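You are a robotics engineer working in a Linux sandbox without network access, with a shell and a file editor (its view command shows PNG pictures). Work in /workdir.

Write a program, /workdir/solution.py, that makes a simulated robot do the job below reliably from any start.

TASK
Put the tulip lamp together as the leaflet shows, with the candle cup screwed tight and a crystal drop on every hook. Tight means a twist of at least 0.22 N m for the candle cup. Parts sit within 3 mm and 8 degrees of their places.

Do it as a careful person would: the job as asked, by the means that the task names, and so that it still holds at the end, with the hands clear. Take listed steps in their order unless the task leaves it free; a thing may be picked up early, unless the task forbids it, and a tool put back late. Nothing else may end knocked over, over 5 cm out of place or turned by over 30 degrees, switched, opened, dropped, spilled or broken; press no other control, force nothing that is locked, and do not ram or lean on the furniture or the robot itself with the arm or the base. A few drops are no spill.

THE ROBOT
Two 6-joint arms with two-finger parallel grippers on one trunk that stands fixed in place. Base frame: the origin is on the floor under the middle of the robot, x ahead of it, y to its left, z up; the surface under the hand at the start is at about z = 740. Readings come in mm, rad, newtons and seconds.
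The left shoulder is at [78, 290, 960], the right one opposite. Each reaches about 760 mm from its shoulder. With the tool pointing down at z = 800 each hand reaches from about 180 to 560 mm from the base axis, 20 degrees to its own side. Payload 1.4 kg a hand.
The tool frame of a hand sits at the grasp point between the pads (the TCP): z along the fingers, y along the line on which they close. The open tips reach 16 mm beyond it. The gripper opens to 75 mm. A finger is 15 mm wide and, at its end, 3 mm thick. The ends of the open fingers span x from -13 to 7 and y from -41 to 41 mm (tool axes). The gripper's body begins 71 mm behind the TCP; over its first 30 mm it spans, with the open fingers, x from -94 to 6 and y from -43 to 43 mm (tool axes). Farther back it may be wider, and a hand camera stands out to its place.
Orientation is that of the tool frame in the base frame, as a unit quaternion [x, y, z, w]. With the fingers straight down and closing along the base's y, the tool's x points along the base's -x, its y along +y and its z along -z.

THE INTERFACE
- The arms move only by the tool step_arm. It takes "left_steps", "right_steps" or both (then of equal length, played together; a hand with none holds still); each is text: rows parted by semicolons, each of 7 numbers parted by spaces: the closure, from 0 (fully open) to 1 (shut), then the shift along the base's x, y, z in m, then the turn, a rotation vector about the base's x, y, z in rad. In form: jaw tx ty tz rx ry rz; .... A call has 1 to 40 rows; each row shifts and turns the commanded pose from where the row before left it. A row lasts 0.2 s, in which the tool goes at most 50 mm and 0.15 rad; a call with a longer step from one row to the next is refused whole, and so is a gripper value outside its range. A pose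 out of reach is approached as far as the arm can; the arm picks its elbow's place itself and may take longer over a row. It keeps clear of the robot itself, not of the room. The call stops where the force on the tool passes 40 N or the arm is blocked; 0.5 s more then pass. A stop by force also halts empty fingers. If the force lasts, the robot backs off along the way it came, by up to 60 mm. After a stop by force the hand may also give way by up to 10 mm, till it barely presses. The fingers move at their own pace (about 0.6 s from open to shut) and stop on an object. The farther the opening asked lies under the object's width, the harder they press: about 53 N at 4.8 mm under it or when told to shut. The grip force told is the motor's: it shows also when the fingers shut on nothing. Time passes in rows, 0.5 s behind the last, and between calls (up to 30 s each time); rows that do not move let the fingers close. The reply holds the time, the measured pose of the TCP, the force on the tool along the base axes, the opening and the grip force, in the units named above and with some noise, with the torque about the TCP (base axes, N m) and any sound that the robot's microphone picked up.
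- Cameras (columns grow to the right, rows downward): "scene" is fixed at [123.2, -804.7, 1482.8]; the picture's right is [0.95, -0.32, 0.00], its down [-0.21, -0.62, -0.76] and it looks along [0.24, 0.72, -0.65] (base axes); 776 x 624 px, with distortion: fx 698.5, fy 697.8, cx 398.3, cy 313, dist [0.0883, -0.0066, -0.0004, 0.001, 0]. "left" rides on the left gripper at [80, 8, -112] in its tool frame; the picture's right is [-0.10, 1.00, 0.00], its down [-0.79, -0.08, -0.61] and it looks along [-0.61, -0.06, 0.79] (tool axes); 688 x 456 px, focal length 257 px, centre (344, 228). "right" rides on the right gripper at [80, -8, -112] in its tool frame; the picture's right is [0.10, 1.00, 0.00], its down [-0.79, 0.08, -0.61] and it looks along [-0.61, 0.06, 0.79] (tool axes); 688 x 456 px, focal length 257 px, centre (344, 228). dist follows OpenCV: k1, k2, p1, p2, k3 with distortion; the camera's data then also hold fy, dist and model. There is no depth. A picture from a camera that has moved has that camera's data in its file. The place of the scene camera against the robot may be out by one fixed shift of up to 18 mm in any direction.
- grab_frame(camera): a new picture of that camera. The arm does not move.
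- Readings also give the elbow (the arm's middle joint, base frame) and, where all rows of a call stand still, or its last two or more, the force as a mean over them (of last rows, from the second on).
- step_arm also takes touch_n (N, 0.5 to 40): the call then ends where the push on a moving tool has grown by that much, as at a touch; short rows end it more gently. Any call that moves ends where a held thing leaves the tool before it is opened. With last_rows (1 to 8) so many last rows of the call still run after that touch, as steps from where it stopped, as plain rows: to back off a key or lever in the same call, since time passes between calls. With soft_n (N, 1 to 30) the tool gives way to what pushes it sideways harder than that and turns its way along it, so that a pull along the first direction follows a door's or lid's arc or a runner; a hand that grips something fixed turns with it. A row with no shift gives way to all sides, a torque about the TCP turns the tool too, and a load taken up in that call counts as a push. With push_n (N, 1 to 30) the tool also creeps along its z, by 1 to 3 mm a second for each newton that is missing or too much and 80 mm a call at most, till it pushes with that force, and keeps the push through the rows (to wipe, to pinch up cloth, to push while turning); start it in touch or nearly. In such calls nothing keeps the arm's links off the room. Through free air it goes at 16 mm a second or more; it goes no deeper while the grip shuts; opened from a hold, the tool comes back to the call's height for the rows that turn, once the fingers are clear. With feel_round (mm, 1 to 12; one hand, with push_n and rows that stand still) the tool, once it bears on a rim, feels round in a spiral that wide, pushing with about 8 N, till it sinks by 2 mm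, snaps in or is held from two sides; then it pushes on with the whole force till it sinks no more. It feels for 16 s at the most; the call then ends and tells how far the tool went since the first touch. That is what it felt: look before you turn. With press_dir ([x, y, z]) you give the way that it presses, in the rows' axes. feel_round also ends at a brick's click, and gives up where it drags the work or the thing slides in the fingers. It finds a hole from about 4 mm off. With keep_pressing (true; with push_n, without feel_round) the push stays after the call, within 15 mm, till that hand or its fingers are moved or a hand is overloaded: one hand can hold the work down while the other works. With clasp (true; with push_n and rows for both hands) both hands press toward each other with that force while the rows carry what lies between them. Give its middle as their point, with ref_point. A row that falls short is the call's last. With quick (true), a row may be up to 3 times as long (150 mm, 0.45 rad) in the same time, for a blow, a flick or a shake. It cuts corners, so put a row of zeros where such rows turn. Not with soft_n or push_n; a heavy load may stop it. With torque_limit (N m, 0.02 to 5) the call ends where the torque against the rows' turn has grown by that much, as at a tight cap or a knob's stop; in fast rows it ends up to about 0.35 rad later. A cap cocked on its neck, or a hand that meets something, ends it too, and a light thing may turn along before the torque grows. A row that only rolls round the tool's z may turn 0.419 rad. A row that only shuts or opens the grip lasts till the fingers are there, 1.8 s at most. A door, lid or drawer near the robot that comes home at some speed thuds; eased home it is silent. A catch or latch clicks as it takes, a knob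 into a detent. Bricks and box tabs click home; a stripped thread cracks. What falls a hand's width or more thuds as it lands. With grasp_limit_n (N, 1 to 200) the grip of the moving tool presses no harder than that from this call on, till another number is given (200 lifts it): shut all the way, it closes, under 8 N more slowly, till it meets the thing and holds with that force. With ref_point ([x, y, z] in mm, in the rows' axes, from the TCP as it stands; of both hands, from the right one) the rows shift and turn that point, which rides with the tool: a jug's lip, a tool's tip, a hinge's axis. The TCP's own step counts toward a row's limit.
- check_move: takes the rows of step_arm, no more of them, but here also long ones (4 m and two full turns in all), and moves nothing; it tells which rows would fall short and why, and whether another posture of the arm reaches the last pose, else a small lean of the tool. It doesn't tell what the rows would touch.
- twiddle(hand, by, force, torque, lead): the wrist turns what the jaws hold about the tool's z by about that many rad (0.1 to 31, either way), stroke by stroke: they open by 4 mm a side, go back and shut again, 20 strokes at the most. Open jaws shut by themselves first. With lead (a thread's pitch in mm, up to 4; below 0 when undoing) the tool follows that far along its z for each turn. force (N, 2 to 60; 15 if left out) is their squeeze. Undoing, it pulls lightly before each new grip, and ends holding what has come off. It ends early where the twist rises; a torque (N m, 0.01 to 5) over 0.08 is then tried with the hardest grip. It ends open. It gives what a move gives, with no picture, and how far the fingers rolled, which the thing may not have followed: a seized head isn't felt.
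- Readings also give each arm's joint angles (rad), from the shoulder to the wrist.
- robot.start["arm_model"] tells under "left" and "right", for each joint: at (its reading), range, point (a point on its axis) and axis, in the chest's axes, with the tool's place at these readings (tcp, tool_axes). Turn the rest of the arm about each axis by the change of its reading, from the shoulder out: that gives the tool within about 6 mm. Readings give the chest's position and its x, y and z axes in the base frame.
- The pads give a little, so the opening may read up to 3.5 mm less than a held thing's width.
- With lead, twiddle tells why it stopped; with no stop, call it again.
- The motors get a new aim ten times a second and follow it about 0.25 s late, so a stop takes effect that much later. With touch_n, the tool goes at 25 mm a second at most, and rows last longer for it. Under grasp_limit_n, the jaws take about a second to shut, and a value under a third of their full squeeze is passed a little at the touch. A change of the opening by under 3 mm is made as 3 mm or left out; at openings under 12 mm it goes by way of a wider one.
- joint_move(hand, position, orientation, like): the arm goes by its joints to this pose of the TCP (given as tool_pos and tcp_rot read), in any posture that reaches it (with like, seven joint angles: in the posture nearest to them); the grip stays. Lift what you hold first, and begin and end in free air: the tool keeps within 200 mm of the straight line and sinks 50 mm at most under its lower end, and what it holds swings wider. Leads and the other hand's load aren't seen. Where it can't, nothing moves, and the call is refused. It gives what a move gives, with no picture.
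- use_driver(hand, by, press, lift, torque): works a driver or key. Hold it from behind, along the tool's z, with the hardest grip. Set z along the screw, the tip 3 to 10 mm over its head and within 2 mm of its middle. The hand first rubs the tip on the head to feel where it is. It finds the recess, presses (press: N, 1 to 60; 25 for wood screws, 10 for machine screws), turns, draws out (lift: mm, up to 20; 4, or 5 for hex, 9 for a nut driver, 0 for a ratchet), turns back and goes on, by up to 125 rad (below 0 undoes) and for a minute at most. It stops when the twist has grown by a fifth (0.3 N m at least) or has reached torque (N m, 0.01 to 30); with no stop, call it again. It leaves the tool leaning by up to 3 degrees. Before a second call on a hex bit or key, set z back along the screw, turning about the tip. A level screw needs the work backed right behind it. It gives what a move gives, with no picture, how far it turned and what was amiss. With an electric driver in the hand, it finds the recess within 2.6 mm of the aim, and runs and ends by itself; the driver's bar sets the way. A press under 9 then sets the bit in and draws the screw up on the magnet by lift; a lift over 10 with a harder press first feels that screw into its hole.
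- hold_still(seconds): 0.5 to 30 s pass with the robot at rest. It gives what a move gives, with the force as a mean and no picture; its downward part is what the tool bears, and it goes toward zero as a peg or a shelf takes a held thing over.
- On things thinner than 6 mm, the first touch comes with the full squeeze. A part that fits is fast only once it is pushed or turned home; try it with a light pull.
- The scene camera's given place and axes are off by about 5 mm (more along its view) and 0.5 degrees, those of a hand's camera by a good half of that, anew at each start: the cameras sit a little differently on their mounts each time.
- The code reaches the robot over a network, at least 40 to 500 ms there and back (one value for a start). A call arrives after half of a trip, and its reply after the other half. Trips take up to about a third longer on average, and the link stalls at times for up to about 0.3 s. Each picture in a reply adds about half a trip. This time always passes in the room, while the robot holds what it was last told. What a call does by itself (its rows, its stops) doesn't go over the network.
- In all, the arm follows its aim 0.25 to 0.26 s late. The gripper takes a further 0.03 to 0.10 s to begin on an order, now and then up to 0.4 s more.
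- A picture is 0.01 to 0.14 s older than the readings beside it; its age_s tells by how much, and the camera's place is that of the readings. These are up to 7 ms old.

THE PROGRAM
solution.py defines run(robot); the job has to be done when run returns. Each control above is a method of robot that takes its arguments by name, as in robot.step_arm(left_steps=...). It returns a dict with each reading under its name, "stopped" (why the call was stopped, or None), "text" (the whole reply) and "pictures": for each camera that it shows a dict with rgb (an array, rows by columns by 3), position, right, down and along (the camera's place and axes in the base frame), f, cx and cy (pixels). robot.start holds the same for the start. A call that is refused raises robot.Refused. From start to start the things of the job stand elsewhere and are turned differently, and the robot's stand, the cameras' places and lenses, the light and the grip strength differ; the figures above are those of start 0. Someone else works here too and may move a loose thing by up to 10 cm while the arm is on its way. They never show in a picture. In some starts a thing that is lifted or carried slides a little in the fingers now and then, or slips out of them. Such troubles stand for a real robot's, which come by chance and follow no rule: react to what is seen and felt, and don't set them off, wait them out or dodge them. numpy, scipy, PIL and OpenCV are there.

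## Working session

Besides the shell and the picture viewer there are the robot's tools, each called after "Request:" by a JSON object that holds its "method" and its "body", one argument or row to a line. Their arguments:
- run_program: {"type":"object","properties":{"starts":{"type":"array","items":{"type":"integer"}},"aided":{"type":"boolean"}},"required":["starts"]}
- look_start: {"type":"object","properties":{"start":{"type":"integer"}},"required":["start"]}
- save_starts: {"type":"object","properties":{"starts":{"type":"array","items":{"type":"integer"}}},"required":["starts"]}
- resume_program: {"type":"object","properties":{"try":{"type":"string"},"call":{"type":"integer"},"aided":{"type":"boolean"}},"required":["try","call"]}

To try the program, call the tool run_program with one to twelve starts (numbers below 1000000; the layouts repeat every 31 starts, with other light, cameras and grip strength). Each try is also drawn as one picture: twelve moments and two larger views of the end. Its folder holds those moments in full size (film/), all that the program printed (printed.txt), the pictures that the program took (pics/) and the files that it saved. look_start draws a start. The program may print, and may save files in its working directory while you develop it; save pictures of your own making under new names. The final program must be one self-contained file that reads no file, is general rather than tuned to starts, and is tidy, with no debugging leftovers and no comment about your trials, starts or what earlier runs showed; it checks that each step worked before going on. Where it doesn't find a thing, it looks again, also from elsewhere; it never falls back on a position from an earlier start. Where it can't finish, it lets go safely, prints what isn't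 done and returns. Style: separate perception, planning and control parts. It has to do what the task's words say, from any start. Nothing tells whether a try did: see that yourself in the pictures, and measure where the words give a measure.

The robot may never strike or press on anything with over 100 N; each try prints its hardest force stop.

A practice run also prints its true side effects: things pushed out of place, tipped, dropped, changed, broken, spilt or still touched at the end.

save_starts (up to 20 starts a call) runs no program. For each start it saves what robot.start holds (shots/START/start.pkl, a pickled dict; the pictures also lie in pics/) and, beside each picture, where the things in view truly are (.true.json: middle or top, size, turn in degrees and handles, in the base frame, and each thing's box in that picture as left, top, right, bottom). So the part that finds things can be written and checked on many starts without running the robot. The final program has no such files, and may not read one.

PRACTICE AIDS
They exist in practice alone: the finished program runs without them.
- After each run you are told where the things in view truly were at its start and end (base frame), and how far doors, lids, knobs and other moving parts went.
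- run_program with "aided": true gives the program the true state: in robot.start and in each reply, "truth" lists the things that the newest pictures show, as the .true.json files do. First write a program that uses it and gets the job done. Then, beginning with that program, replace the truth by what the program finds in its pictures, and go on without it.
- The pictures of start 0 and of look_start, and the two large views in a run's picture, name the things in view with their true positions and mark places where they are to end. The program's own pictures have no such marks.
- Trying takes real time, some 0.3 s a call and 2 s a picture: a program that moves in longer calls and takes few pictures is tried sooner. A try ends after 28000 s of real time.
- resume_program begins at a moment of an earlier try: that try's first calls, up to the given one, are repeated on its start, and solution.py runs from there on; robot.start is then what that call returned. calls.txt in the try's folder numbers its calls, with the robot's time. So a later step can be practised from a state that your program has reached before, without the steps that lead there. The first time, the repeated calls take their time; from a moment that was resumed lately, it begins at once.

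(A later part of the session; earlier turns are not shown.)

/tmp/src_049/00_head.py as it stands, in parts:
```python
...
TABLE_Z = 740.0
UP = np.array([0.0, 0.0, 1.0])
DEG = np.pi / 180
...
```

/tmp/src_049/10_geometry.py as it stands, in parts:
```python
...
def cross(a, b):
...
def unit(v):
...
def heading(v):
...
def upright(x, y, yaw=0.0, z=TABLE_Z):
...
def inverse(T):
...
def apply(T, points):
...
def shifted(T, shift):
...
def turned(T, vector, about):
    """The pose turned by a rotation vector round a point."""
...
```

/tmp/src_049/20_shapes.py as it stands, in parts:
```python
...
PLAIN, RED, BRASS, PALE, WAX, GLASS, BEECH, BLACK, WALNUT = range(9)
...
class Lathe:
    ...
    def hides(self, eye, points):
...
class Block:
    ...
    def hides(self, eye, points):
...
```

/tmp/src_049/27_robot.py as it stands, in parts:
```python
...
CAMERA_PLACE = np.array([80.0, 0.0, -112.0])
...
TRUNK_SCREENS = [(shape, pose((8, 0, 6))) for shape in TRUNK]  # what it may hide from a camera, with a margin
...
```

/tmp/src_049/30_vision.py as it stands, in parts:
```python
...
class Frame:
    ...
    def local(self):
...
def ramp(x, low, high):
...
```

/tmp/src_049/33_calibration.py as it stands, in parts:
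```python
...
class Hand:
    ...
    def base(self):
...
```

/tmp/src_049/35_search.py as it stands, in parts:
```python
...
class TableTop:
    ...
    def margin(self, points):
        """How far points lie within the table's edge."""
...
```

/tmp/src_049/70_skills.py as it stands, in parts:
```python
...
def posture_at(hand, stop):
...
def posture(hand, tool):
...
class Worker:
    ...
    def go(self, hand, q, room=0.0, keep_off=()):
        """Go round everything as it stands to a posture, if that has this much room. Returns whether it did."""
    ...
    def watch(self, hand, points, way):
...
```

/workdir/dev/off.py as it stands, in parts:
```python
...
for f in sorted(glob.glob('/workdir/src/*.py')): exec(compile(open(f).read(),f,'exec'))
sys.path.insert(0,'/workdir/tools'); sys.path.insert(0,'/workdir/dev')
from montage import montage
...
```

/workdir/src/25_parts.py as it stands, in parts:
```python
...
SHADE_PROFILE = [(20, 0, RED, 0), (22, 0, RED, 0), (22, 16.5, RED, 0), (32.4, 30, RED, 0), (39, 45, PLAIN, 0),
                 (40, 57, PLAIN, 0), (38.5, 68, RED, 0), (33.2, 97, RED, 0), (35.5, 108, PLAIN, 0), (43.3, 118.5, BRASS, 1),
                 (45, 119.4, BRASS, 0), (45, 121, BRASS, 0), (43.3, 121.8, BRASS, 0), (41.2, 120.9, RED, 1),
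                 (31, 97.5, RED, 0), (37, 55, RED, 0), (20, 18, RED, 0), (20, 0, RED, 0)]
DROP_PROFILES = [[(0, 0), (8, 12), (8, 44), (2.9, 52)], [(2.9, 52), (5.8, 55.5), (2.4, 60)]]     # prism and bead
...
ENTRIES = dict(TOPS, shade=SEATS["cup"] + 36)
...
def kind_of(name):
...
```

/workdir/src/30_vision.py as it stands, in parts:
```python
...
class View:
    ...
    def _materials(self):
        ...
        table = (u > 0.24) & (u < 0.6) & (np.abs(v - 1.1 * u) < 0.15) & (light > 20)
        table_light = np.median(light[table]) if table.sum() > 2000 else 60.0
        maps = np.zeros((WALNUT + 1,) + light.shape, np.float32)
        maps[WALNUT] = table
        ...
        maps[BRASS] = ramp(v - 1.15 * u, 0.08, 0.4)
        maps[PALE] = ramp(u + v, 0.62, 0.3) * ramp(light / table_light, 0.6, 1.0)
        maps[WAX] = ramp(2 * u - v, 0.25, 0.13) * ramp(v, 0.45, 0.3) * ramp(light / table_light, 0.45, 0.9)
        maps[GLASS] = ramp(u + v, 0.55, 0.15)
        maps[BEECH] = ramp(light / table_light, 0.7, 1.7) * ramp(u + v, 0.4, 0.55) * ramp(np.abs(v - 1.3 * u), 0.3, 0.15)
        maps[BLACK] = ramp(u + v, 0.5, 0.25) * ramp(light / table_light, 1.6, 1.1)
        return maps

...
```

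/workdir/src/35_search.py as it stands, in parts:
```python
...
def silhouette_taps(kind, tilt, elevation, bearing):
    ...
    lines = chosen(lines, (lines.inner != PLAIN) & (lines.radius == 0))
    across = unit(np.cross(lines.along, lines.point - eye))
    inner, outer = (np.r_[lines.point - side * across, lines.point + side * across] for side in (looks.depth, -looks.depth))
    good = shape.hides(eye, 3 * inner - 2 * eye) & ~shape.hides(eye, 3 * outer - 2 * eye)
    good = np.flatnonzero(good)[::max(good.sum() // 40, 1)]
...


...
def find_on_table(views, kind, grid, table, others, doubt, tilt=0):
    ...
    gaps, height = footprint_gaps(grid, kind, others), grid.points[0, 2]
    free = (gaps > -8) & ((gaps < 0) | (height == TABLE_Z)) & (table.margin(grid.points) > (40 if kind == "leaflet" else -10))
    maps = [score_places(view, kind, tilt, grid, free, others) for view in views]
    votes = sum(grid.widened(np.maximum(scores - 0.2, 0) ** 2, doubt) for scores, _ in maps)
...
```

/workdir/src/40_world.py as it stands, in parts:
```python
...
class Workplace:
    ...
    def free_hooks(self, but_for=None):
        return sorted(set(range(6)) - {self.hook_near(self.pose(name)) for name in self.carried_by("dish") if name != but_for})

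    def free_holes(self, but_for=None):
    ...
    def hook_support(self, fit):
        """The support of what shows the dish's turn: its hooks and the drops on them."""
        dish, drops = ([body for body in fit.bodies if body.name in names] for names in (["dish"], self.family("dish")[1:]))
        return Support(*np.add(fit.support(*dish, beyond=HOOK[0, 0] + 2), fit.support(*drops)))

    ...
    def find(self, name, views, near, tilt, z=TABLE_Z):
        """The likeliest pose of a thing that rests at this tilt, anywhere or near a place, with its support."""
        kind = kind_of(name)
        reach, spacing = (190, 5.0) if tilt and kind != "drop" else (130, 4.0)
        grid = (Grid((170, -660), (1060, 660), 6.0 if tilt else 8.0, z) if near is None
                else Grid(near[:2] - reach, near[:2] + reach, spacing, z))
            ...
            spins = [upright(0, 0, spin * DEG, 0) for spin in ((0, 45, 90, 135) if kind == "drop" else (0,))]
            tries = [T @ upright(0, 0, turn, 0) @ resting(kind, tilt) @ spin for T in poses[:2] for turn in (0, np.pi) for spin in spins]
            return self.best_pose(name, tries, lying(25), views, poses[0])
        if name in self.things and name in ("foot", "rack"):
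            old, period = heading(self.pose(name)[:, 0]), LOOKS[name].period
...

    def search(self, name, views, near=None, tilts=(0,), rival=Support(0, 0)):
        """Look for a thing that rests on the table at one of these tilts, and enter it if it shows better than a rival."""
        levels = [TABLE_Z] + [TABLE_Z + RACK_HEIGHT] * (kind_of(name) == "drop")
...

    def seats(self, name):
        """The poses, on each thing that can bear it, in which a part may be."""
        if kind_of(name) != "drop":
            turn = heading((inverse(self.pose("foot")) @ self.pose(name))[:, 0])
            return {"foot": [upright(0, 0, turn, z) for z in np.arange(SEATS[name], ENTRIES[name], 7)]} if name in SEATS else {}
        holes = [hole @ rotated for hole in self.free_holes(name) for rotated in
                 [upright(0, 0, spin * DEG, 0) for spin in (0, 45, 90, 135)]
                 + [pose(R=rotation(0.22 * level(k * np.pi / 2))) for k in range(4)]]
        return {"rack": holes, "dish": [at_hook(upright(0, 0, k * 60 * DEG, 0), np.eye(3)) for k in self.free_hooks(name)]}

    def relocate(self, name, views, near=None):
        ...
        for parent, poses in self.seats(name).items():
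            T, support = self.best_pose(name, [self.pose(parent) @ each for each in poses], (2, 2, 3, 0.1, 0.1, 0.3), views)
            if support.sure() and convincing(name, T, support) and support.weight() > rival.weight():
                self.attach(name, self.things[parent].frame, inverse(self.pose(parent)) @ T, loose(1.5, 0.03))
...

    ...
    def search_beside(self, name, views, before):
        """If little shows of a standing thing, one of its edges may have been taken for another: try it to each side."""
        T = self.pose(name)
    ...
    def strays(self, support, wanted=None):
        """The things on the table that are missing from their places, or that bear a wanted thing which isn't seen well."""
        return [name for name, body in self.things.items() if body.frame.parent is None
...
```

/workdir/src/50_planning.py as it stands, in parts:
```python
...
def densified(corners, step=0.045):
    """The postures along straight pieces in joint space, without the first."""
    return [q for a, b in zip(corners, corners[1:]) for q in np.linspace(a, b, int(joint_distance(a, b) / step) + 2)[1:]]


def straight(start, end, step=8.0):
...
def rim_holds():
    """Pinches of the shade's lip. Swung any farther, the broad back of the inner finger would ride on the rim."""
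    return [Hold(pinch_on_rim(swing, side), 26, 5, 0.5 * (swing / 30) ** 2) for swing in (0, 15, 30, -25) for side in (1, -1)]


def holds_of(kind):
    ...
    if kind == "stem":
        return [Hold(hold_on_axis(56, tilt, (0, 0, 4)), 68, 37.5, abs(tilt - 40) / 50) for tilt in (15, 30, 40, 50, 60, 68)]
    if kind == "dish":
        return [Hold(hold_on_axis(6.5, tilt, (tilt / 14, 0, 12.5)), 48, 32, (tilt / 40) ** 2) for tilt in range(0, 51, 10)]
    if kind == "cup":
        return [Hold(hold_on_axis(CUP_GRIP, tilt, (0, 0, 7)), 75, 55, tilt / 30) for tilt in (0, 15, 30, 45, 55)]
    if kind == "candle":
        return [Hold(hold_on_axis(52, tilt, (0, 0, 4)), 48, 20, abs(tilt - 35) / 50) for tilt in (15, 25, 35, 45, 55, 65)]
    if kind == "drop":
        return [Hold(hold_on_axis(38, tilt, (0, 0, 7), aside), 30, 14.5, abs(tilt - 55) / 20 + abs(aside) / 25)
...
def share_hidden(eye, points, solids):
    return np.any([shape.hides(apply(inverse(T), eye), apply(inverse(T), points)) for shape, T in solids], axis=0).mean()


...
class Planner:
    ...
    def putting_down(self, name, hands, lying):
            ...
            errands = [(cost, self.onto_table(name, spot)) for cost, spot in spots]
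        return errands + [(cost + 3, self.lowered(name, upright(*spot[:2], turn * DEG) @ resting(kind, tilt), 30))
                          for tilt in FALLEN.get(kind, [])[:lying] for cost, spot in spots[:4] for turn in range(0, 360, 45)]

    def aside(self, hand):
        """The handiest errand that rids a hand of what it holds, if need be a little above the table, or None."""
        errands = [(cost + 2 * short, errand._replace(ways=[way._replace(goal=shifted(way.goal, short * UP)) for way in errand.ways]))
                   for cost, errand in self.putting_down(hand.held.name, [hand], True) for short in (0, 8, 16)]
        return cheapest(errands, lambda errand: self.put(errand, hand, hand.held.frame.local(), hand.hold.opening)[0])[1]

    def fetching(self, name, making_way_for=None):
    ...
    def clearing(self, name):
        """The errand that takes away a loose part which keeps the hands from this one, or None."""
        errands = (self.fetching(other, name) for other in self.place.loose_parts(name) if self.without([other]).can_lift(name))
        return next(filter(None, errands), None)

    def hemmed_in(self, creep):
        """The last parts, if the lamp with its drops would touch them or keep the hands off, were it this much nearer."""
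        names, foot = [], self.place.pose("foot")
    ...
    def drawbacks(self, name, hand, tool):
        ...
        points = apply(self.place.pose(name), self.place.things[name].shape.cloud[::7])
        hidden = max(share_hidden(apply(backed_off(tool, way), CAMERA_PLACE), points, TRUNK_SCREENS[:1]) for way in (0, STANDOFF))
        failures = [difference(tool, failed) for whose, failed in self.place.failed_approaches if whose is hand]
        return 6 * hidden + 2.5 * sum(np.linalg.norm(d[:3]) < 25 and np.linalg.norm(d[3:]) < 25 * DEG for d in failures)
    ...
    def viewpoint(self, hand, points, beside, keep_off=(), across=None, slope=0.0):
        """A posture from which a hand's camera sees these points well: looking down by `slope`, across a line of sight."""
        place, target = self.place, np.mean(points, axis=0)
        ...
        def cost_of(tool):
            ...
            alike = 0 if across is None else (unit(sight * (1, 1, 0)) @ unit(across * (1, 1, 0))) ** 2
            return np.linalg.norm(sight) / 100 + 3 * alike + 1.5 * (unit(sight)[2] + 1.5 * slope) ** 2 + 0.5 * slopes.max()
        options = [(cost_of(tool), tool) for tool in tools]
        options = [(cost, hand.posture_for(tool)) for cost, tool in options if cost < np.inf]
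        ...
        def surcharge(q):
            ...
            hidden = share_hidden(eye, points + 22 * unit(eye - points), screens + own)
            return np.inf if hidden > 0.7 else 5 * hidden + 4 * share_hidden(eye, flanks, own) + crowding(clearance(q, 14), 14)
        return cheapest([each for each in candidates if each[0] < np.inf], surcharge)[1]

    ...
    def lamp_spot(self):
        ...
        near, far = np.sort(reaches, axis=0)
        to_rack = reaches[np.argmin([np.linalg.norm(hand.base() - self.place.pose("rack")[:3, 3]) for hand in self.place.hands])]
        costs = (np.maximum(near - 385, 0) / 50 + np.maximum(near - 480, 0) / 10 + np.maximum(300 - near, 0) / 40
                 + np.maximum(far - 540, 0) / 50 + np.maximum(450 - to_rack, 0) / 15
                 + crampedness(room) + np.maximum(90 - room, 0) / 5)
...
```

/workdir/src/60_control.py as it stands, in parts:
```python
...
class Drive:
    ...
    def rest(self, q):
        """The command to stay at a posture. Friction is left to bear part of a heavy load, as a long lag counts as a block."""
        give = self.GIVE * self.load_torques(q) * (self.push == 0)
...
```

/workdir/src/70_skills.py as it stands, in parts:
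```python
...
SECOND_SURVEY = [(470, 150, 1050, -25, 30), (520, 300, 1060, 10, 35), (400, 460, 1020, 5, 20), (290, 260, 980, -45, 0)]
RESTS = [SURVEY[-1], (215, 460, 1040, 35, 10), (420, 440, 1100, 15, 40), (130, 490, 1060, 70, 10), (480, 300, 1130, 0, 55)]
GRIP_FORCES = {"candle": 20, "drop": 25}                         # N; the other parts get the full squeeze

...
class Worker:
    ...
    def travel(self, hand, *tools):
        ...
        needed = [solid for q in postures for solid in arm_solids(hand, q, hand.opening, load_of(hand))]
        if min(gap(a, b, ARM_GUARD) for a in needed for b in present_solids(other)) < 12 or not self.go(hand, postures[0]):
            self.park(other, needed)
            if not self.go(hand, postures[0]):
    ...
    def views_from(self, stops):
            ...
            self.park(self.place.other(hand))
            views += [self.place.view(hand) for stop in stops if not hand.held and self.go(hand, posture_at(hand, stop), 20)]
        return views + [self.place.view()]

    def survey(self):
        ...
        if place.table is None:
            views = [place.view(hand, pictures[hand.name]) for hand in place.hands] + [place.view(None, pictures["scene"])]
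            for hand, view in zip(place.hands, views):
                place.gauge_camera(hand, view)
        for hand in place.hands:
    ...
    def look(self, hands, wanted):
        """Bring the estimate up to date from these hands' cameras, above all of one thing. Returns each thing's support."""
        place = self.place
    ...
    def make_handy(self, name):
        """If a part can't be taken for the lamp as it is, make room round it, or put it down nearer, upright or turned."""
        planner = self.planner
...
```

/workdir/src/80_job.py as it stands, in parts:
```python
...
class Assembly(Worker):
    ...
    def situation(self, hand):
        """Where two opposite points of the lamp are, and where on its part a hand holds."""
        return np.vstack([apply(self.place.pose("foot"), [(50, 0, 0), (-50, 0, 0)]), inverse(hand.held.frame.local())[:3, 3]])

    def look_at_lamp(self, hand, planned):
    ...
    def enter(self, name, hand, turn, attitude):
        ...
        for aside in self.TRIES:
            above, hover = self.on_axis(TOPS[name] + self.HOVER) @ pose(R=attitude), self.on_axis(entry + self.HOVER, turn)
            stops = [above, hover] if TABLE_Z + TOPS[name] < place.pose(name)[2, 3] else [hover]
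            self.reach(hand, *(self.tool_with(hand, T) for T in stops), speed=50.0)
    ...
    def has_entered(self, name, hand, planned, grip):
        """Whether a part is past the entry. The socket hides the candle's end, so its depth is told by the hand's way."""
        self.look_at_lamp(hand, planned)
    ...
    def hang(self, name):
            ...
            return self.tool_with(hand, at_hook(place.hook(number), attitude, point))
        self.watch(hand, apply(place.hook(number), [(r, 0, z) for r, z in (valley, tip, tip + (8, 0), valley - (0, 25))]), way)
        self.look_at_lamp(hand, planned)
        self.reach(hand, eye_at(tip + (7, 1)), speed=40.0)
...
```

```bash
cd /workdir && cat > /tmp/e.py <<'E'
import sys; sys.path.insert(0,'/workdir/tools')
from ed import sub
sub('src/25_parts.py','''(35.5, 108, PLAIN, 0), (43.3, 118.5, BRASS, 1),
                 (45, 119.4, BRASS, 0), (45, 121, BRASS, 0), (43.3, 121.8, BRASS, 0), (41.2, 120.9, RED, 1),
                 (31, 97.5, RED, 0),''','''(35.5, 108, PLAIN, 0),
                 (43.3, 118.5, BRASS, 1), (45, 119.4, BRASS, 0), (45, 121, BRASS, 0), (43.3, 121.8, BRASS, 0),
                 (41.2, 120.9, RED, 1), (31, 97.5, RED, 0),''')
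sub('src/30_vision.py','''        table_light = np.median(light[table]) if table.sum() > 2000 else 60.0
''','''        tone = light / (np.median(light[table]) if table.sum() > 2000 else 60.0)
''','ramp(light / table_light, 0.6, 1.0)','ramp(tone, 0.6, 1.0)','ramp(light / table_light, 0.45, 0.9)','ramp(tone, 0.45, 0.9)',
'ramp(light / table_light, 0.7, 1.7)','ramp(tone, 0.7, 1.7)','ramp(light / table_light, 1.6, 1.1)','ramp(tone, 1.6, 1.1)')
sub('src/35_search.py','''    across = unit(np.cross(lines.along, lines.point - eye))
    inner, outer = (np.r_[lines.point - side * across, lines.point + side * across] for side in (looks.depth, -looks.depth))
''','''    across = looks.depth * unit(np.cross(lines.along, lines.point - eye))
    inner, outer = (np.r_[lines.point - side * across, lines.point + side * across] for side in (1, -1))
''','''    free = (gaps > -8) & ((gaps < 0) | (height == TABLE_Z)) & (table.margin(grid.points) > (40 if kind == "leaflet" else -10))
''','''    on_table = table.margin(grid.points) > (40 if kind == "leaflet" else -10)
    free = on_table & (gaps > -8) & ((gaps < 0) | (height == TABLE_Z))
''')
sub('src/40_world.py','''        return sorted(set(range(6)) - {self.hook_near(self.pose(name)) for name in self.carried_by("dish") if name != but_for})
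''','''        taken = [self.hook_near(self.pose(name)) for name in self.carried_by("dish") if name != but_for]
        return [number for number in range(6) if number not in taken]
''','''        dish, drops = ([body for body in fit.bodies if body.name in names] for names in (["dish"], self.family("dish")[1:]))
''','''        dish = [body for body in fit.bodies if body.name == "dish"]
        drops = [body for body in fit.bodies if body.name in self.family("dish")[1:]]
''','''            tries = [T @ upright(0, 0, turn, 0) @ resting(kind, tilt) @ spin for T in poses[:2] for turn in (0, np.pi) for spin in spins]
''','''            tries = [T @ upright(0, 0, turn, 0) @ resting(kind, tilt) @ spin
                     for T, turn, spin in product(poses[:2], (0, np.pi), spins)]
''','"""Look for a thing that rests on the table at one of these tilts, and enter it if it shows better than a rival."""',
'"""Look for a thing that rests on the table at one of these tilts; enter it if it shows better than a rival."""',
'''        if kind_of(name) != "drop":
            turn = heading((inverse(self.pose("foot")) @ self.pose(name))[:, 0])
            return {"foot": [upright(0, 0, turn, z) for z in np.arange(SEATS[name], ENTRIES[name], 7)]} if name in SEATS else {}
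''','''        if name in SEATS:
            turn = heading((inverse(self.pose("foot")) @ self.pose(name))[:, 0])
            return {"foot": [upright(0, 0, turn, z) for z in np.arange(SEATS[name], ENTRIES[name], 7)]}
        if kind_of(name) != "drop":
            return {}
''','''        return {"rack": holes, "dish": [at_hook(upright(0, 0, k * 60 * DEG, 0), np.eye(3)) for k in self.free_hooks(name)]}
''','''        hooks = [at_hook(upright(0, 0, k * 60 * DEG, 0), np.eye(3)) for k in self.free_hooks(name)]
        return {"rack": holes, "dish": hooks}
''','''            T, support = self.best_pose(name, [self.pose(parent) @ each for each in poses], (2, 2, 3, 0.1, 0.1, 0.3), views)
''','''            tries = [self.pose(parent) @ each for each in poses]
            T, support = self.best_pose(name, tries, (2, 2, 3, 0.1, 0.1, 0.3), views)
''','"""If little shows of a standing thing, one of its edges may have been taken for another: try it to each side."""',
'"""If little shows of a standing thing, one edge may have been taken for another: try it to each side."""',
'''"""The things on the table that are missing from their places, or that bear a wanted thing which isn't seen well."""''',
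'''"""The things on the table that are missing from their places, or that bear a wanted thing which shows badly."""''')
sub('src/50_planning.py','''    return [q for a, b in zip(corners, corners[1:]) for q in np.linspace(a, b, int(joint_distance(a, b) / step) + 2)[1:]]
''','''    return [q for a, b in zip(corners, corners[1:])
            for q in np.linspace(a, b, int(joint_distance(a, b) / step) + 2)[1:]]
''','''0.5 * (swing / 30) ** 2) for swing in (0, 15, 30, -25) for side in (1, -1)]''','''0.5 * (swing / 30) ** 2)
            for swing in (0, 15, 30, -25) for side in (1, -1)]''',
'''abs(tilt - 40) / 50) for tilt in''','''abs(tilt - 40) / 50)
                for tilt in''','''(tilt / 40) ** 2) for tilt in''','''(tilt / 40) ** 2)
                for tilt in''','''abs(tilt - 35) / 50) for tilt in''','''abs(tilt - 35) / 50)
                for tilt in''',
'''    return np.any([shape.hides(apply(inverse(T), eye), apply(inverse(T), points)) for shape, T in solids], axis=0).mean()
''','''    hidden = [shape.hides(apply(inverse(T), eye), apply(inverse(T), points)) for shape, T in solids]
    return np.any(hidden, axis=0).mean()
''','''        return errands + [(cost + 3, self.lowered(name, upright(*spot[:2], turn * DEG) @ resting(kind, tilt), 30))
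                          for tilt in FALLEN.get(kind, [])[:lying] for cost, spot in spots[:4] for turn in range(0, 360, 45)]
''','''        for tilt, (cost, spot), turn in product(FALLEN.get(kind, [])[:lying], spots[:4], range(0, 360, 45)):
            errands.append((cost + 3, self.lowered(name, upright(*spot[:2], turn * DEG) @ resting(kind, tilt), 30)))
        return errands
''','''        errands = [(cost + 2 * short, errand._replace(ways=[way._replace(goal=shifted(way.goal, short * UP)) for way in errand.ways]))
                   for cost, errand in self.putting_down(hand.held.name, [hand], True) for short in (0, 8, 16)]
        return cheapest(errands, lambda errand: self.put(errand, hand, hand.held.frame.local(), hand.hold.opening)[0])[1]
''','''        errands, grip = [], hand.held.frame.local()
        for (cost, errand), short in product(self.putting_down(hand.held.name, [hand], True), (0, 8, 16)):
            ways = [way._replace(goal=shifted(way.goal, short * UP)) for way in errand.ways]
            errands.append((cost + 2 * short, errand._replace(ways=ways)))
        return cheapest(errands, lambda errand: self.put(errand, hand, grip, hand.hold.opening)[0])[1]
''','''        errands = (self.fetching(other, name) for other in self.place.loose_parts(name) if self.without([other]).can_lift(name))
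''','''        errands = (self.fetching(other, name) for other in self.place.loose_parts(name)
                   if self.without([other]).can_lift(name))
''','"""The last parts, if the lamp with its drops would touch them or keep the hands off, were it this much nearer."""',
'"""The last parts that the lamp with its drops would touch or keep the hands from, were it this much nearer."""',
'''        kind = kind_of(name)
        return fallen_holds_of(kind) if rest_tilt(name, self.place.pose(name)) else holds_of(kind) + far_holds_of(kind) * far
''','''        kind, fallen = kind_of(name), rest_tilt(name, self.place.pose(name))
        return fallen_holds_of(kind) if fallen else holds_of(kind) + far_holds_of(kind) * far
''','''        hidden = max(share_hidden(apply(backed_off(tool, way), CAMERA_PLACE), points, TRUNK_SCREENS[:1]) for way in (0, STANDOFF))
''','''        eyes = [apply(each, CAMERA_PLACE) for each in (tool, backed_off(tool))]
        hidden = max(share_hidden(eye, points, TRUNK_SCREENS[:1]) for eye in eyes)
''','''"""A posture from which a hand's camera sees these points well: looking down by `slope`, across a line of sight."""''',
'''"""A posture from which a hand's camera sees these points well, down by `slope` and across a line of sight."""''',
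'''            return np.linalg.norm(sight) / 100 + 3 * alike + 1.5 * (unit(sight)[2] + 1.5 * slope) ** 2 + 0.5 * slopes.max()
''','''            steepness = unit(sight)[2] + 1.5 * slope
            return np.linalg.norm(sight) / 100 + 3 * alike + 1.5 * steepness ** 2 + 0.5 * slopes.max()
''','''            return np.inf if hidden > 0.7 else 5 * hidden + 4 * share_hidden(eye, flanks, own) + crowding(clearance(q, 14), 14)
''','''            if hidden > 0.7:
                return np.inf
            return 5 * hidden + 4 * share_hidden(eye, flanks, own) + crowding(clearance(q, 14), 14)
''','''        to_rack = reaches[np.argmin([np.linalg.norm(hand.base() - self.place.pose("rack")[:3, 3]) for hand in self.place.hands])]
''','''        rack = self.place.pose("rack")[:3, 3]
        from_drops_arm = reaches[np.argmin([np.linalg.norm(hand.base() - rack) for hand in self.place.hands])]
''','np.maximum(450 - to_rack, 0)','np.maximum(450 - from_drops_arm, 0)')
sub('src/60_control.py','"""The command to stay at a posture. Friction is left to bear part of a heavy load, as a long lag counts as a block."""',
'"""The command to stay at a posture. Friction bears part of a heavy load, as a long lag counts as a block."""')
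sub('src/70_skills.py','''(130, 490, 1060, 70, 10), (480, 300, 1130, 0, 55)]''','''(130, 490, 1060, 70, 10),
         (480, 300, 1130, 0, 55)]''',
'''        if min(gap(a, b, ARM_GUARD) for a in needed for b in present_solids(other)) < 12 or not self.go(hand, postures[0]):
''','''        in_the_way = min(gap(a, b, ARM_GUARD) for a, b in product(needed, present_solids(other))) < 12
        if in_the_way or not self.go(hand, postures[0]):
''','''            views += [self.place.view(hand) for stop in stops if not hand.held and self.go(hand, posture_at(hand, stop), 20)]
''','''            for stop in stops:
                if not hand.held and self.go(hand, posture_at(hand, stop), 20):
                    views.append(self.place.view(hand))
''','''            views = [place.view(hand, pictures[hand.name]) for hand in place.hands] + [place.view(None, pictures["scene"])]
''','''            views = [place.view(hand, pictures[hand.name]) for hand in place.hands]
            views.append(place.view(None, pictures["scene"]))
''','''"""Bring the estimate up to date from these hands' cameras, above all of one thing. Returns each thing's support."""''',
'''"""Update the estimate, above all of one thing, from these hands' cameras. Returns each thing's support."""''',
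'''"""If a part can't be taken for the lamp as it is, make room round it, or put it down nearer, upright or turned."""''',
'''"""If a part can't be taken for the lamp as it is, make room round it, or set it nearer, upright or turned."""''')
sub('src/80_job.py','''        return np.vstack([apply(self.place.pose("foot"), [(50, 0, 0), (-50, 0, 0)]), inverse(hand.held.frame.local())[:3, 3]])
''','''        points = apply(self.place.pose("foot"), [(50, 0, 0), (-50, 0, 0)])
        return np.vstack([points, inverse(hand.held.frame.local())[:3, 3]])
''','''            above, hover = self.on_axis(TOPS[name] + self.HOVER) @ pose(R=attitude), self.on_axis(entry + self.HOVER, turn)
''','''            above = self.on_axis(TOPS[name] + self.HOVER) @ pose(R=attitude)
            hover = self.on_axis(entry + self.HOVER, turn)
''','''"""Whether a part is past the entry. The socket hides the candle's end, so its depth is told by the hand's way."""''',
'''"""Whether a part is past the entry. The socket hides the candle's end, so the hand's way tells its depth."""''',
'''        self.watch(hand, apply(place.hook(number), [(r, 0, z) for r, z in (valley, tip, tip + (8, 0), valley - (0, 25))]), way)
''','''        watched = [(r, 0, z) for r, z in (valley, tip, tip + (8, 0), valley - (0, 25))]
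        self.watch(hand, apply(place.hook(number), watched), way)
''')
E
python3 /tmp/e.py && awk 'length>120 {print FILENAME":"FNR": "$0}' src/*.py | sed 's#src/##'; python3 tools/unused.py; ./mk.sh; tools/dry 9 20 2>&1 | tail -30 | cut -c1-200
```

```text
once only: ['__call__']
hides {'eye'}
outline {'eye'}
3087 solution.py
9 fo:L45 @559,134 72c @559,134 73c st:L40 di:L30 cu:L30 (L30 120) dr:R48/15+0.3 dr:R48/0 T120 D D T120 D D ca:L35 sh:L28 552s 253c
20 fo:R45 @424,119 30c sh:L24 @424,119 32c st:L50 di:L10 cu:L45 (L0 210) D T90 D T60 D T60 D T60 D T60 D ca:L45 sh:L34 646s 202c
```

Request:
{"method": "run_program", "body": {
  "starts": [310,311,312,314,316,317,318,320,321,322],
  "aided": true
}}

```text
start 310: the program ran to its end; ended at 1011 s after 424 calls; force stops 0; side effects: none; picture: runs/050_start310/film.png
truly, at the start (base frame, mm): lamp foot middle [500.0, 42.0, 816.0], turned -99.0 degrees; lamp stem middle [265.0, 216.0, 790.0], turned 54.0 degrees; drip dish middle [273.0, 32.0, 747.0], turned 25.0 degrees; crystal drop middle [390.0, -151.0, 782.0], turned -19.0 degrees; crystal drop middle [368.0, -218.0, 782.0], turned -19.0 degrees; crystal drop middle [345.0, -284.0, 782.0], turned -19.0 degrees; crystal drop middle [457.0, -174.0, 782.0], turned -19.0 degrees; crystal drop middle [434.0, -240.0, 782.0], turned -19.0 degrees; crystal drop middle [412.0, -306.0, 782.0], turned -19.0 degrees; stub candle middle [252.0, 338.0, 780.0], turned 146.0 degrees; tulip shade middle [543.0, 195.0, 801.0], turned -86.0 degrees; candle cup middle [420.0, 181.0, 760.0], turned -102.0 degrees; candle block middle [360.0, 340.0, 752.0], turned -90.0 degrees; prism rack middle [401.0, -229.0, 754.0], turned -109.0 degrees
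truly, at the end (base frame, mm): lamp foot middle [437.0, 57.0, 816.0], turned 57.0 degrees; lamp stem middle [437.0, 56.0, 820.0], turned 135.0 degrees; drip dish middle [438.0, 56.0, 877.0], turned -136.0 degrees; crystal drop middle [493.0, 40.0, 839.0], turned 165.0 degrees; crystal drop middle [424.0, 113.0, 839.0], turned -73.0 degrees; crystal drop middle [480.0, 96.0, 839.0], turned -132.0 degrees; crystal drop middle [452.0, 0.0, 839.0], turned 104.0 degrees; crystal drop middle [396.0, 17.0, 839.0], turned 43.0 degrees; crystal drop middle [382.0, 73.0, 839.0], turned -15.0 degrees; stub candle middle [438.0, 57.0, 943.0], turned 12.0 degrees; tulip shade middle [438.0, 55.0, 964.0], turned -94.0 degrees; candle cup middle [437.0, 57.0, 900.0], turned 68.0 degrees; candle block middle [360.0, 340.0, 752.0], turned -90.0 degrees; prism rack middle [399.0, -227.0, 754.0], turned -109.0 degrees; leaflet middle [639.0, -342.0, 873.0], turned -91.0 degrees
The lamp is together.

start 311: the program ran to its end; ended at 1123 s after 477 calls; force stops 0; side effects: none; picture: runs/050_start311/film.png
truly, at the start (base frame, mm): lamp foot middle [564.0, -89.0, 816.0], turned 173.0 degrees; lamp stem middle [483.0, 98.0, 790.0], turned 134.0 degrees; drip dish middle [330.0, 28.0, 747.0], turned -111.0 degrees; crystal drop middle [364.0, -190.0, 782.0], turned 4.0 degrees; crystal drop middle [368.0, -260.0, 782.0], turned 4.0 degrees; crystal drop middle [373.0, -330.0, 782.0], turned 4.0 degrees; crystal drop middle [434.0, -186.0, 782.0], turned 4.0 degrees; crystal drop middle [438.0, -256.0, 782.0], turned 4.0 degrees; crystal drop middle [443.0, -326.0, 782.0], turned 4.0 degrees; stub candle middle [448.0, 284.0, 780.0], turned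 117.0 degrees; tulip shade middle [548.0, 395.0, 801.0], turned -6.0 degrees; candle cup middle [519.0, 21.0, 760.0], turned -176.0 degrees; prism rack middle [403.0, -258.0, 754.0], turned -86.0 degrees; candle block middle [410.0, 390.0, 752.0], turned -90.0 degrees
truly, at the end (base frame, mm): lamp foot middle [320.0, 179.0, 816.0], turned 170.0 degrees; lamp stem middle [319.0, 179.0, 820.0], turned 91.0 degrees; drip dish middle [320.0, 180.0, 877.0], turned -123.0 degrees; crystal drop middle [377.0, 177.0, 839.0], turned 178.0 degrees; crystal drop middle [350.0, 229.0, 839.0], turned -122.0 degrees; crystal drop middle [293.0, 231.0, 839.0], turned -62.0 degrees; crystal drop middle [262.0, 182.0, 839.0], turned -1.0 degrees; crystal drop middle [289.0, 131.0, 839.0], turned 58.0 degrees; crystal drop middle [347.0, 128.0, 839.0], turned 115.0 degrees; stub candle middle [320.0, 180.0, 943.0], turned 139.0 degrees; tulip shade middle [320.0, 180.0, 964.0], turned -43.0 degrees; candle cup middle [320.0, 179.0, 900.0], turned 150.0 degrees; candle block middle [410.0, 390.0, 752.0], turned -90.0 degrees; prism rack middle [403.0, -257.0, 754.0], turned -86.0 degrees
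The lamp is together.

start 312: the program ran to its end; ended at 1148 s after 448 calls; force stops 0; side effects: none; picture: runs/050_start312/film.png
truly, at the start (base frame, mm): lamp foot middle [336.0, -152.0, 816.0], turned -57.0 degrees; lamp stem middle [649.0, -91.0, 790.0], turned 166.0 degrees; drip dish middle [464.0, 61.0, 747.0], turned -152.0 degrees; crystal drop middle [500.0, -293.0, 782.0], turned -11.0 degrees; crystal drop middle [487.0, -361.0, 782.0], turned -11.0 degrees; crystal drop middle [474.0, -430.0, 782.0], turned -11.0 degrees; crystal drop middle [569.0, -306.0, 782.0], turned -11.0 degrees; crystal drop middle [556.0, -375.0, 782.0], turned -11.0 degrees; crystal drop middle [542.0, -444.0, 782.0], turned -11.0 degrees; stub candle middle [483.0, 244.0, 780.0], turned -136.0 degrees; tulip shade middle [615.0, 224.0, 801.0], turned 179.0 degrees; candle cup middle [602.0, 130.0, 760.0], turned -88.0 degrees; candle block middle [410.0, 290.0, 752.0], turned -90.0 degrees; prism rack middle [521.0, -368.0, 754.0], turned -101.0 degrees
truly, at the end (base frame, mm): lamp foot middle [297.0, 95.0, 816.0], turned -127.0 degrees; lamp stem middle [297.0, 96.0, 820.0], turned 115.0 degrees; drip dish middle [297.0, 95.0, 877.0], turned 75.0 degrees; crystal drop middle [312.0, 151.0, 839.0], turned -102.0 degrees; crystal drop middle [353.0, 110.0, 839.0], turned -164.0 degrees; crystal drop middle [338.0, 54.0, 839.0], turned 137.0 degrees; crystal drop middle [283.0, 39.0, 839.0], turned 75.0 degrees; crystal drop middle [241.0, 80.0, 839.0], turned 16.0 degrees; crystal drop middle [256.0, 136.0, 839.0], turned -43.0 degrees; stub candle middle [297.0, 95.0, 943.0], turned -163.0 degrees; tulip shade middle [297.0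, 94.0, 964.0], turned 138.0 degrees; candle cup middle [297.0, 95.0, 900.0], turned 63.0 degrees; candle block middle [410.0, 290.0, 752.0], turned -90.0 degrees; prism rack middle [520.0, -368.0, 754.0], turned -101.0 degrees
The lamp is together.

start 314: the program ran to its end; ended at 1130 s after 453 calls; force stops 0; side effects: none; picture: runs/050_start314/film.png
truly, at the start (base frame, mm): lamp foot middle [522.0, -60.0, 816.0], turned 98.0 degrees; lamp stem middle [626.0, 98.0, 790.0], turned -160.0 degrees; drip dish middle [345.0, 48.0, 747.0], turned -45.0 degrees; crystal drop middle [384.0, -223.0, 782.0], turned 5.0 degrees; crystal drop middle [390.0, -293.0, 782.0], turned 5.0 degrees; crystal drop middle [397.0, -363.0, 782.0], turned 5.0 degrees; crystal drop middle [454.0, -217.0, 782.0], turned 5.0 degrees; crystal drop middle [460.0, -287.0, 782.0], turned 5.0 degrees; crystal drop middle [467.0, -356.0, 782.0], turned 5.0 degrees; stub candle middle [542.0, 113.0, 780.0], turned 4.0 degrees; tulip shade middle [385.0, 250.0, 801.0], turned -48.0 degrees; candle cup middle [354.0, 388.0, 760.0], turned 20.0 degrees; prism rack middle [425.0, -290.0, 754.0], turned -85.0 degrees; candle block middle [460.0, 390.0, 752.0], turned -90.0 degrees
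truly, at the end (base frame, mm): lamp foot middle [449.0, -69.0, 816.0], turned 120.0 degrees; lamp stem middle [449.0, -70.0, 820.0], turned -162.0 degrees; drip dish middle [449.0, -70.0, 877.0], turned -36.0 degrees; crystal drop middle [502.0, -47.0, 839.0], turned -156.0 degrees; crystal drop middle [495.0, -104.0, 839.0], turned 144.0 degrees; crystal drop middle [455.0, -12.0, 839.0], turned -95.0 degrees; crystal drop middle [396.0, -93.0, 839.0], turned 25.0 degrees; crystal drop middle [442.0, -127.0, 839.0], turned 84.0 degrees; crystal drop middle [403.0, -34.0, 839.0], turned -37.0 degrees; tulip shade middle [449.0, -68.0, 964.0], turned -78.0 degrees; candle cup middle [449.0, -69.0, 900.0], turned 26.0 degrees; prism rack middle [425.0, -290.0, 754.0], turned -85.0 degrees; candle block middle [460.0, 390.0, 752.0], turned -90.0 degrees
The lamp is together.

start 316: the program ran to its end; ended at 1014 s after 428 calls; force stops 0; side effects: none; picture: runs/050_start316/film.png
truly, at the start (base frame, mm): lamp foot middle [476.0, -161.0, 816.0], turned 98.0 degrees; lamp stem middle [570.0, 323.0, 790.0], turned 8.0 degrees; drip dish middle [397.0, 86.0, 747.0], turned 156.0 degrees; crystal drop middle [325.0, -330.0, 782.0], turned 31.0 degrees; crystal drop middle [362.0, -390.0, 782.0], turned 31.0 degrees; crystal drop middle [398.0, -450.0, 782.0], turned 31.0 degrees; crystal drop middle [385.0, -294.0, 782.0], turned 31.0 degrees; crystal drop middle [421.0, -354.0, 782.0], turned 31.0 degrees; crystal drop middle [458.0, -414.0, 782.0], turned 31.0 degrees; stub candle middle [339.0, 264.0, 780.0], turned 106.0 degrees; tulip shade middle [599.0, 166.0, 801.0], turned -70.0 degrees; candle cup middle [563.0, 406.0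, 760.0], turned 28.0 degrees; prism rack middle [391.0, -372.0, 754.0], turned -59.0 degrees; candle block middle [460.0, 290.0, 752.0], turned -90.0 degrees
truly, at the end (base frame, mm): lamp foot middle [460.0, -70.0, 816.0], turned 116.0 degrees; lamp stem middle [461.0, -69.0, 820.0], turned -39.0 degrees; drip dish middle [460.0, -69.0, 877.0], turned 143.0 degrees; crystal drop middle [453.0, -127.0, 839.0], turned 85.0 degrees; crystal drop middle [507.0, -104.0, 839.0], turned 146.0 degrees; crystal drop middle [414.0, -35.0, 839.0], turned -36.0 degrees; crystal drop middle [467.0, -12.0, 839.0], turned -96.0 degrees; crystal drop middle [513.0, -46.0, 839.0], turned -155.0 degrees; crystal drop middle [407.0, -92.0, 839.0], turned 23.0 degrees; stub candle middle [460.0, -69.0, 943.0], turned 77.0 degrees; tulip shade middle [461.0, -70.0, 964.0], turned -66.0 degrees; candle cup middle [460.0, -70.0, 900.0], turned -52.0 degrees; prism rack middle [391.0, -372.0, 754.0], turned -59.0 degrees; candle block middle [460.0, 290.0, 752.0], turned -90.0 degrees
The lamp is together.

start 317: the program ran to its end; ended at 1228 s after 486 calls; force stops 0; side effects: none; picture: runs/050_start317/film.png
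truly, at the start (base frame, mm): lamp foot middle [650.0, -17.0, 816.0], turned -24.0 degrees; lamp stem middle [627.0, 142.0, 790.0], turned 60.0 degrees; drip dish middle [437.0, -23.0, 747.0], turned -48.0 degrees; crystal drop middle [470.0, -192.0, 782.0], turned -15.0 degrees; crystal drop middle [451.0, -259.0, 782.0], turned -15.0 degrees; crystal drop middle [433.0, -327.0, 782.0], turned -15.0 degrees; crystal drop middle [537.0, -210.0, 782.0], turned -15.0 degrees; crystal drop middle [519.0, -278.0, 782.0], turned -15.0 degrees; crystal drop middle [500.0, -345.0, 782.0], turned -15.0 degrees; stub candle middle [565.0, 290.0, 780.0], turned 99.0 degrees; tulip shade middle [336.0, 252.0, 801.0], turned 8.0 degrees; candle cup middle [458.0, 201.0, 760.0], turned 23.0 degrees; prism rack middle [485.0, -269.0, 754.0], turned -105.0 degrees; candle block middle [460.0, 340.0, 752.0], turned -90.0 degrees
truly, at the end (base frame, mm): lamp foot middle [337.0, 108.0, 816.0], turned -62.0 degrees; lamp stem middle [337.0, 108.0, 820.0], turned -55.0 degrees; drip dish middle [337.0, 108.0, 877.0], turned -155.0 degrees; crystal drop middle [342.0, 166.0, 839.0], turned -94.0 degrees; crystal drop middle [390.0, 133.0, 839.0], turned -154.0 degrees; crystal drop middle [385.0, 75.0, 839.0], turned 147.0 degrees; crystal drop middle [332.0, 50.0, 839.0], turned 87.0 degrees; crystal drop middle [285.0, 83.0, 839.0], turned 27.0 degrees; crystal drop middle [290.0, 141.0, 839.0], turned -34.0 degrees; stub candle middle [337.0, 108.0, 943.0], turned 85.0 degrees; tulip shade middle [339.0, 108.0, 964.0], turned 12.0 degrees; candle cup middle [337.0, 108.0, 900.0], turned -88.0 degrees; candle block middle [460.0, 340.0, 752.0], turned -90.0 degrees; prism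 rack middle [484.0, -269.0, 754.0], turned -105.0 degrees
The lamp is together.

start 318: the program ran to its end; ended at 1115 s after 485 calls; force stops 0; side effects: none; picture: runs/050_start318/film.png
truly, at the start (base frame, mm): lamp foot middle [606.0, -233.0, 816.0], turned 71.0 degrees; lamp stem middle [532.0, 56.0, 790.0], turned -83.0 degrees; drip dish middle [391.0, 52.0, 747.0], turned -91.0 degrees; crystal drop middle [357.0, -318.0, 782.0], turned -10.0 degrees; crystal drop middle [345.0, -387.0, 782.0], turned -10.0 degrees; crystal drop middle [332.0, -455.0, 782.0], turned -10.0 degrees; crystal drop middle [426.0, -330.0, 782.0], turned -10.0 degrees; crystal drop middle [413.0, -399.0, 782.0], turned -10.0 degrees; crystal drop middle [401.0, -468.0, 782.0], turned -10.0 degrees; stub candle middle [488.0, 139.0, 780.0], turned -7.0 degrees; tulip shade middle [665.0, 144.0, 801.0], turned -55.0 degrees; candle cup middle [508.0, 342.0, 760.0], turned -180.0 degrees; prism rack middle [379.0, -393.0, 754.0], turned -100.0 degrees; candle block middle [460.0, 240.0, 752.0], turned -90.0 degrees
truly, at the end (base frame, mm): lamp foot middle [348.0, 176.0, 816.0], turned 77.0 degrees; lamp stem middle [348.0, 175.0, 820.0], turned -135.0 degrees; drip dish middle [348.0, 175.0, 877.0], turned -130.0 degrees; crystal drop middle [328.0, 230.0, 839.0], turned -66.0 degrees; crystal drop middle [405.0, 166.0, 839.0], turned 171.0 degrees; crystal drop middle [384.0, 220.0, 839.0], turned -129.0 degrees; crystal drop middle [368.0, 121.0, 839.0], turned 111.0 degrees; crystal drop middle [311.0, 131.0, 839.0], turned 52.0 degrees; crystal drop middle [291.0, 185.0, 839.0], turned -8.0 degrees; stub candle middle [348.0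, 176.0, 943.0], turned 37.0 degrees; tulip shade middle [348.0, 177.0, 964.0], turned -59.0 degrees; candle cup middle [348.0, 176.0, 900.0], turned 71.0 degrees; prism rack middle [380.0, -393.0, 754.0], turned -101.0 degrees; candle block middle [460.0, 240.0, 752.0], turned -90.0 degrees
Trouble: the lamp has been moved
Trouble: the shade doesn't sit in its place
The lamp is together.

start 320: the program ran to its end; ended at 1064 s after 471 calls; force stops 0; side effects: none; picture: runs/050_start320/film.png
truly, at the start (base frame, mm): lamp foot middle [516.0, -18.0, 816.0], turned -152.0 degrees; lamp stem middle [720.0, 92.0, 790.0], turned -56.0 degrees; drip dish middle [325.0, -97.0, 747.0], turned 27.0 degrees; crystal drop middle [477.0, -262.0, 782.0], turned 12.0 degrees; crystal drop middle [492.0, -331.0, 782.0], turned 12.0 degrees; crystal drop middle [506.0, -399.0, 782.0], turned 12.0 degrees; crystal drop middle [546.0, -248.0, 782.0], turned 12.0 degrees; crystal drop middle [560.0, -317.0, 782.0], turned 12.0 degrees; crystal drop middle [575.0, -385.0, 782.0], turned 12.0 degrees; stub candle middle [344.0, 414.0, 780.0], turned 177.0 degrees; tulip shade middle [522.0, 144.0, 801.0], turned 77.0 degrees; candle cup middle [417.0, 228.0, 760.0], turned -84.0 degrees; candle block middle [460.0, 340.0, 752.0], turned -90.0 degrees; prism rack middle [526.0, -324.0, 754.0], turned -78.0 degrees
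truly, at the end (base frame, mm): lamp foot middle [354.0, 93.0, 816.0], turned 121.0 degrees; lamp stem middle [354.0, 92.0, 820.0], turned -151.0 degrees; drip dish middle [354.0, 93.0, 877.0], turned -41.0 degrees; crystal drop middle [398.0, 55.0, 839.0], turned 141.0 degrees; crystal drop middle [408.0, 112.0, 839.0], turned -159.0 degrees; crystal drop middle [365.0, 150.0, 839.0], turned -99.0 degrees; crystal drop middle [310.0, 130.0, 839.0], turned -39.0 degrees; crystal drop middle [299.0, 74.0, 839.0], turned 20.0 degrees; crystal drop middle [342.0, 36.0, 839.0], turned 79.0 degrees; stub candle middle [354.0, 93.0, 943.0], turned 82.0 degrees; tulip shade middle [354.0, 93.0, 964.0], turned 81.0 degrees; candle cup middle [354.0, 93.0, 900.0], turned 67.0 degrees; candle block middle [460.0, 340.0, 752.0], turned -90.0 degrees; prism rack middle [525.0, -324.0, 754.0], turned -79.0 degrees
The lamp is together.

start 321: the program ran to its end; ended at 1136 s after 530 calls; force stops 0; side effects: none; picture: runs/050_start321/film.png
truly, at the start (base frame, mm): lamp foot middle [609.0, -151.0, 816.0], turned 56.0 degrees; lamp stem middle [468.0, -45.0, 790.0], turned 162.0 degrees; drip dish middle [339.0, 147.0, 747.0], turned 144.0 degrees; crystal drop middle [406.0, -151.0, 782.0], turned 0.0 degrees; crystal drop middle [405.0, -222.0, 782.0], turned 0.0 degrees; crystal drop middle [405.0, -292.0, 782.0], turned 0.0 degrees; crystal drop middle [476.0, -152.0, 782.0], turned 0.0 degrees; crystal drop middle [475.0, -222.0, 782.0], turned 0.0 degrees; crystal drop middle [475.0, -292.0, 782.0], turned 0.0 degrees; stub candle middle [686.0, 76.0, 780.0], turned 127.0 degrees; tulip shade middle [597.0, 35.0, 801.0], turned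 -155.0 degrees; candle cup middle [378.0, 439.0, 760.0], turned -106.0 degrees; prism rack middle [440.0, -222.0, 754.0], turned -90.0 degrees
truly, at the end (base frame, mm): lamp foot middle [437.0, 285.0, 816.0], turned 77.0 degrees; lamp stem middle [436.0, 285.0, 820.0], turned 179.0 degrees; drip dish middle [437.0, 285.0, 877.0], turned 156.0 degrees; crystal drop middle [432.0, 343.0, 839.0], turned -83.0 degrees; crystal drop middle [484.0, 319.0, 839.0], turned -144.0 degrees; crystal drop middle [490.0, 261.0, 839.0], turned 156.0 degrees; crystal drop middle [442.0, 227.0, 839.0], turned 97.0 degrees; crystal drop middle [390.0, 251.0, 839.0], turned 36.0 degrees; crystal drop middle [384.0, 309.0, 839.0], turned -24.0 degrees; stub candle middle [437.0, 285.0, 943.0], turned 149.0 degrees; tulip shade middle [438.0, 285.0, 964.0], turned -169.0 degrees; candle cup middle [437.0, 285.0, 900.0], turned -89.0 degrees; candle block middle [460.0, 440.0, 752.0], turned -90.0 degrees; prism rack middle [440.0, -222.0, 754.0], turned -90.0 degrees
Trouble: the right arm was stopped on its way
The lamp is together.

start 322: the program ran to its end; ended at 1006 s after 455 calls; force stops 0; side effects: none; picture: runs/050_start322/film.png
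truly, at the start (base frame, mm): lamp foot middle [543.0, -15.0, 816.0], turned -105.0 degrees; lamp stem middle [378.0, 201.0, 790.0], turned 13.0 degrees; drip dish middle [361.0, -30.0, 747.0], turned 23.0 degrees; crystal drop middle [385.0, -200.0, 782.0], turned -19.0 degrees; crystal drop middle [362.0, -266.0, 782.0], turned -19.0 degrees; crystal drop middle [339.0, -332.0, 782.0], turned -19.0 degrees; crystal drop middle [451.0, -223.0, 782.0], turned -19.0 degrees; crystal drop middle [428.0, -289.0, 782.0], turned -19.0 degrees; crystal drop middle [405.0, -355.0, 782.0], turned -19.0 degrees; stub candle middle [642.0, 12.0, 780.0], turned 172.0 degrees; tulip shade middle [641.0, 184.0, 801.0], turned 107.0 degrees; candle cup middle [368.0, 313.0, 760.0], turned -29.0 degrees; prism rack middle [395.0, -278.0, 754.0], turned -109.0 degrees; candle block middle [460.0, 340.0, 752.0], turned -90.0 degrees
truly, at the end (base frame, mm): lamp foot middle [442.0, 109.0, 816.0], turned -102.0 degrees; lamp stem middle [442.0, 109.0, 820.0], turned 12.0 degrees; drip dish middle [442.0, 109.0, 877.0], turned 40.0 degrees; crystal drop middle [452.0, 52.0, 839.0], turned 102.0 degrees; crystal drop middle [486.0, 147.0, 839.0], turned -137.0 degrees; crystal drop middle [496.0, 89.0, 839.0], turned 165.0 degrees; crystal drop middle [397.0, 72.0, 839.0], turned 40.0 degrees; crystal drop middle [387.0, 129.0, 839.0], turned -19.0 degrees; crystal drop middle [432.0, 166.0, 839.0], turned -79.0 degrees; stub candle middle [442.0, 109.0, 943.0], turned -166.0 degrees; tulip shade middle [443.0, 108.0, 964.0], turned 107.0 degrees; candle cup middle [442.0, 109.0, 900.0], turned -71.0 degrees; prism rack middle [395.0, -277.0, 754.0], turned -109.0 degrees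; candle block middle [460.0, 340.0, 752.0], turned -90.0 degrees
The lamp is together.
```

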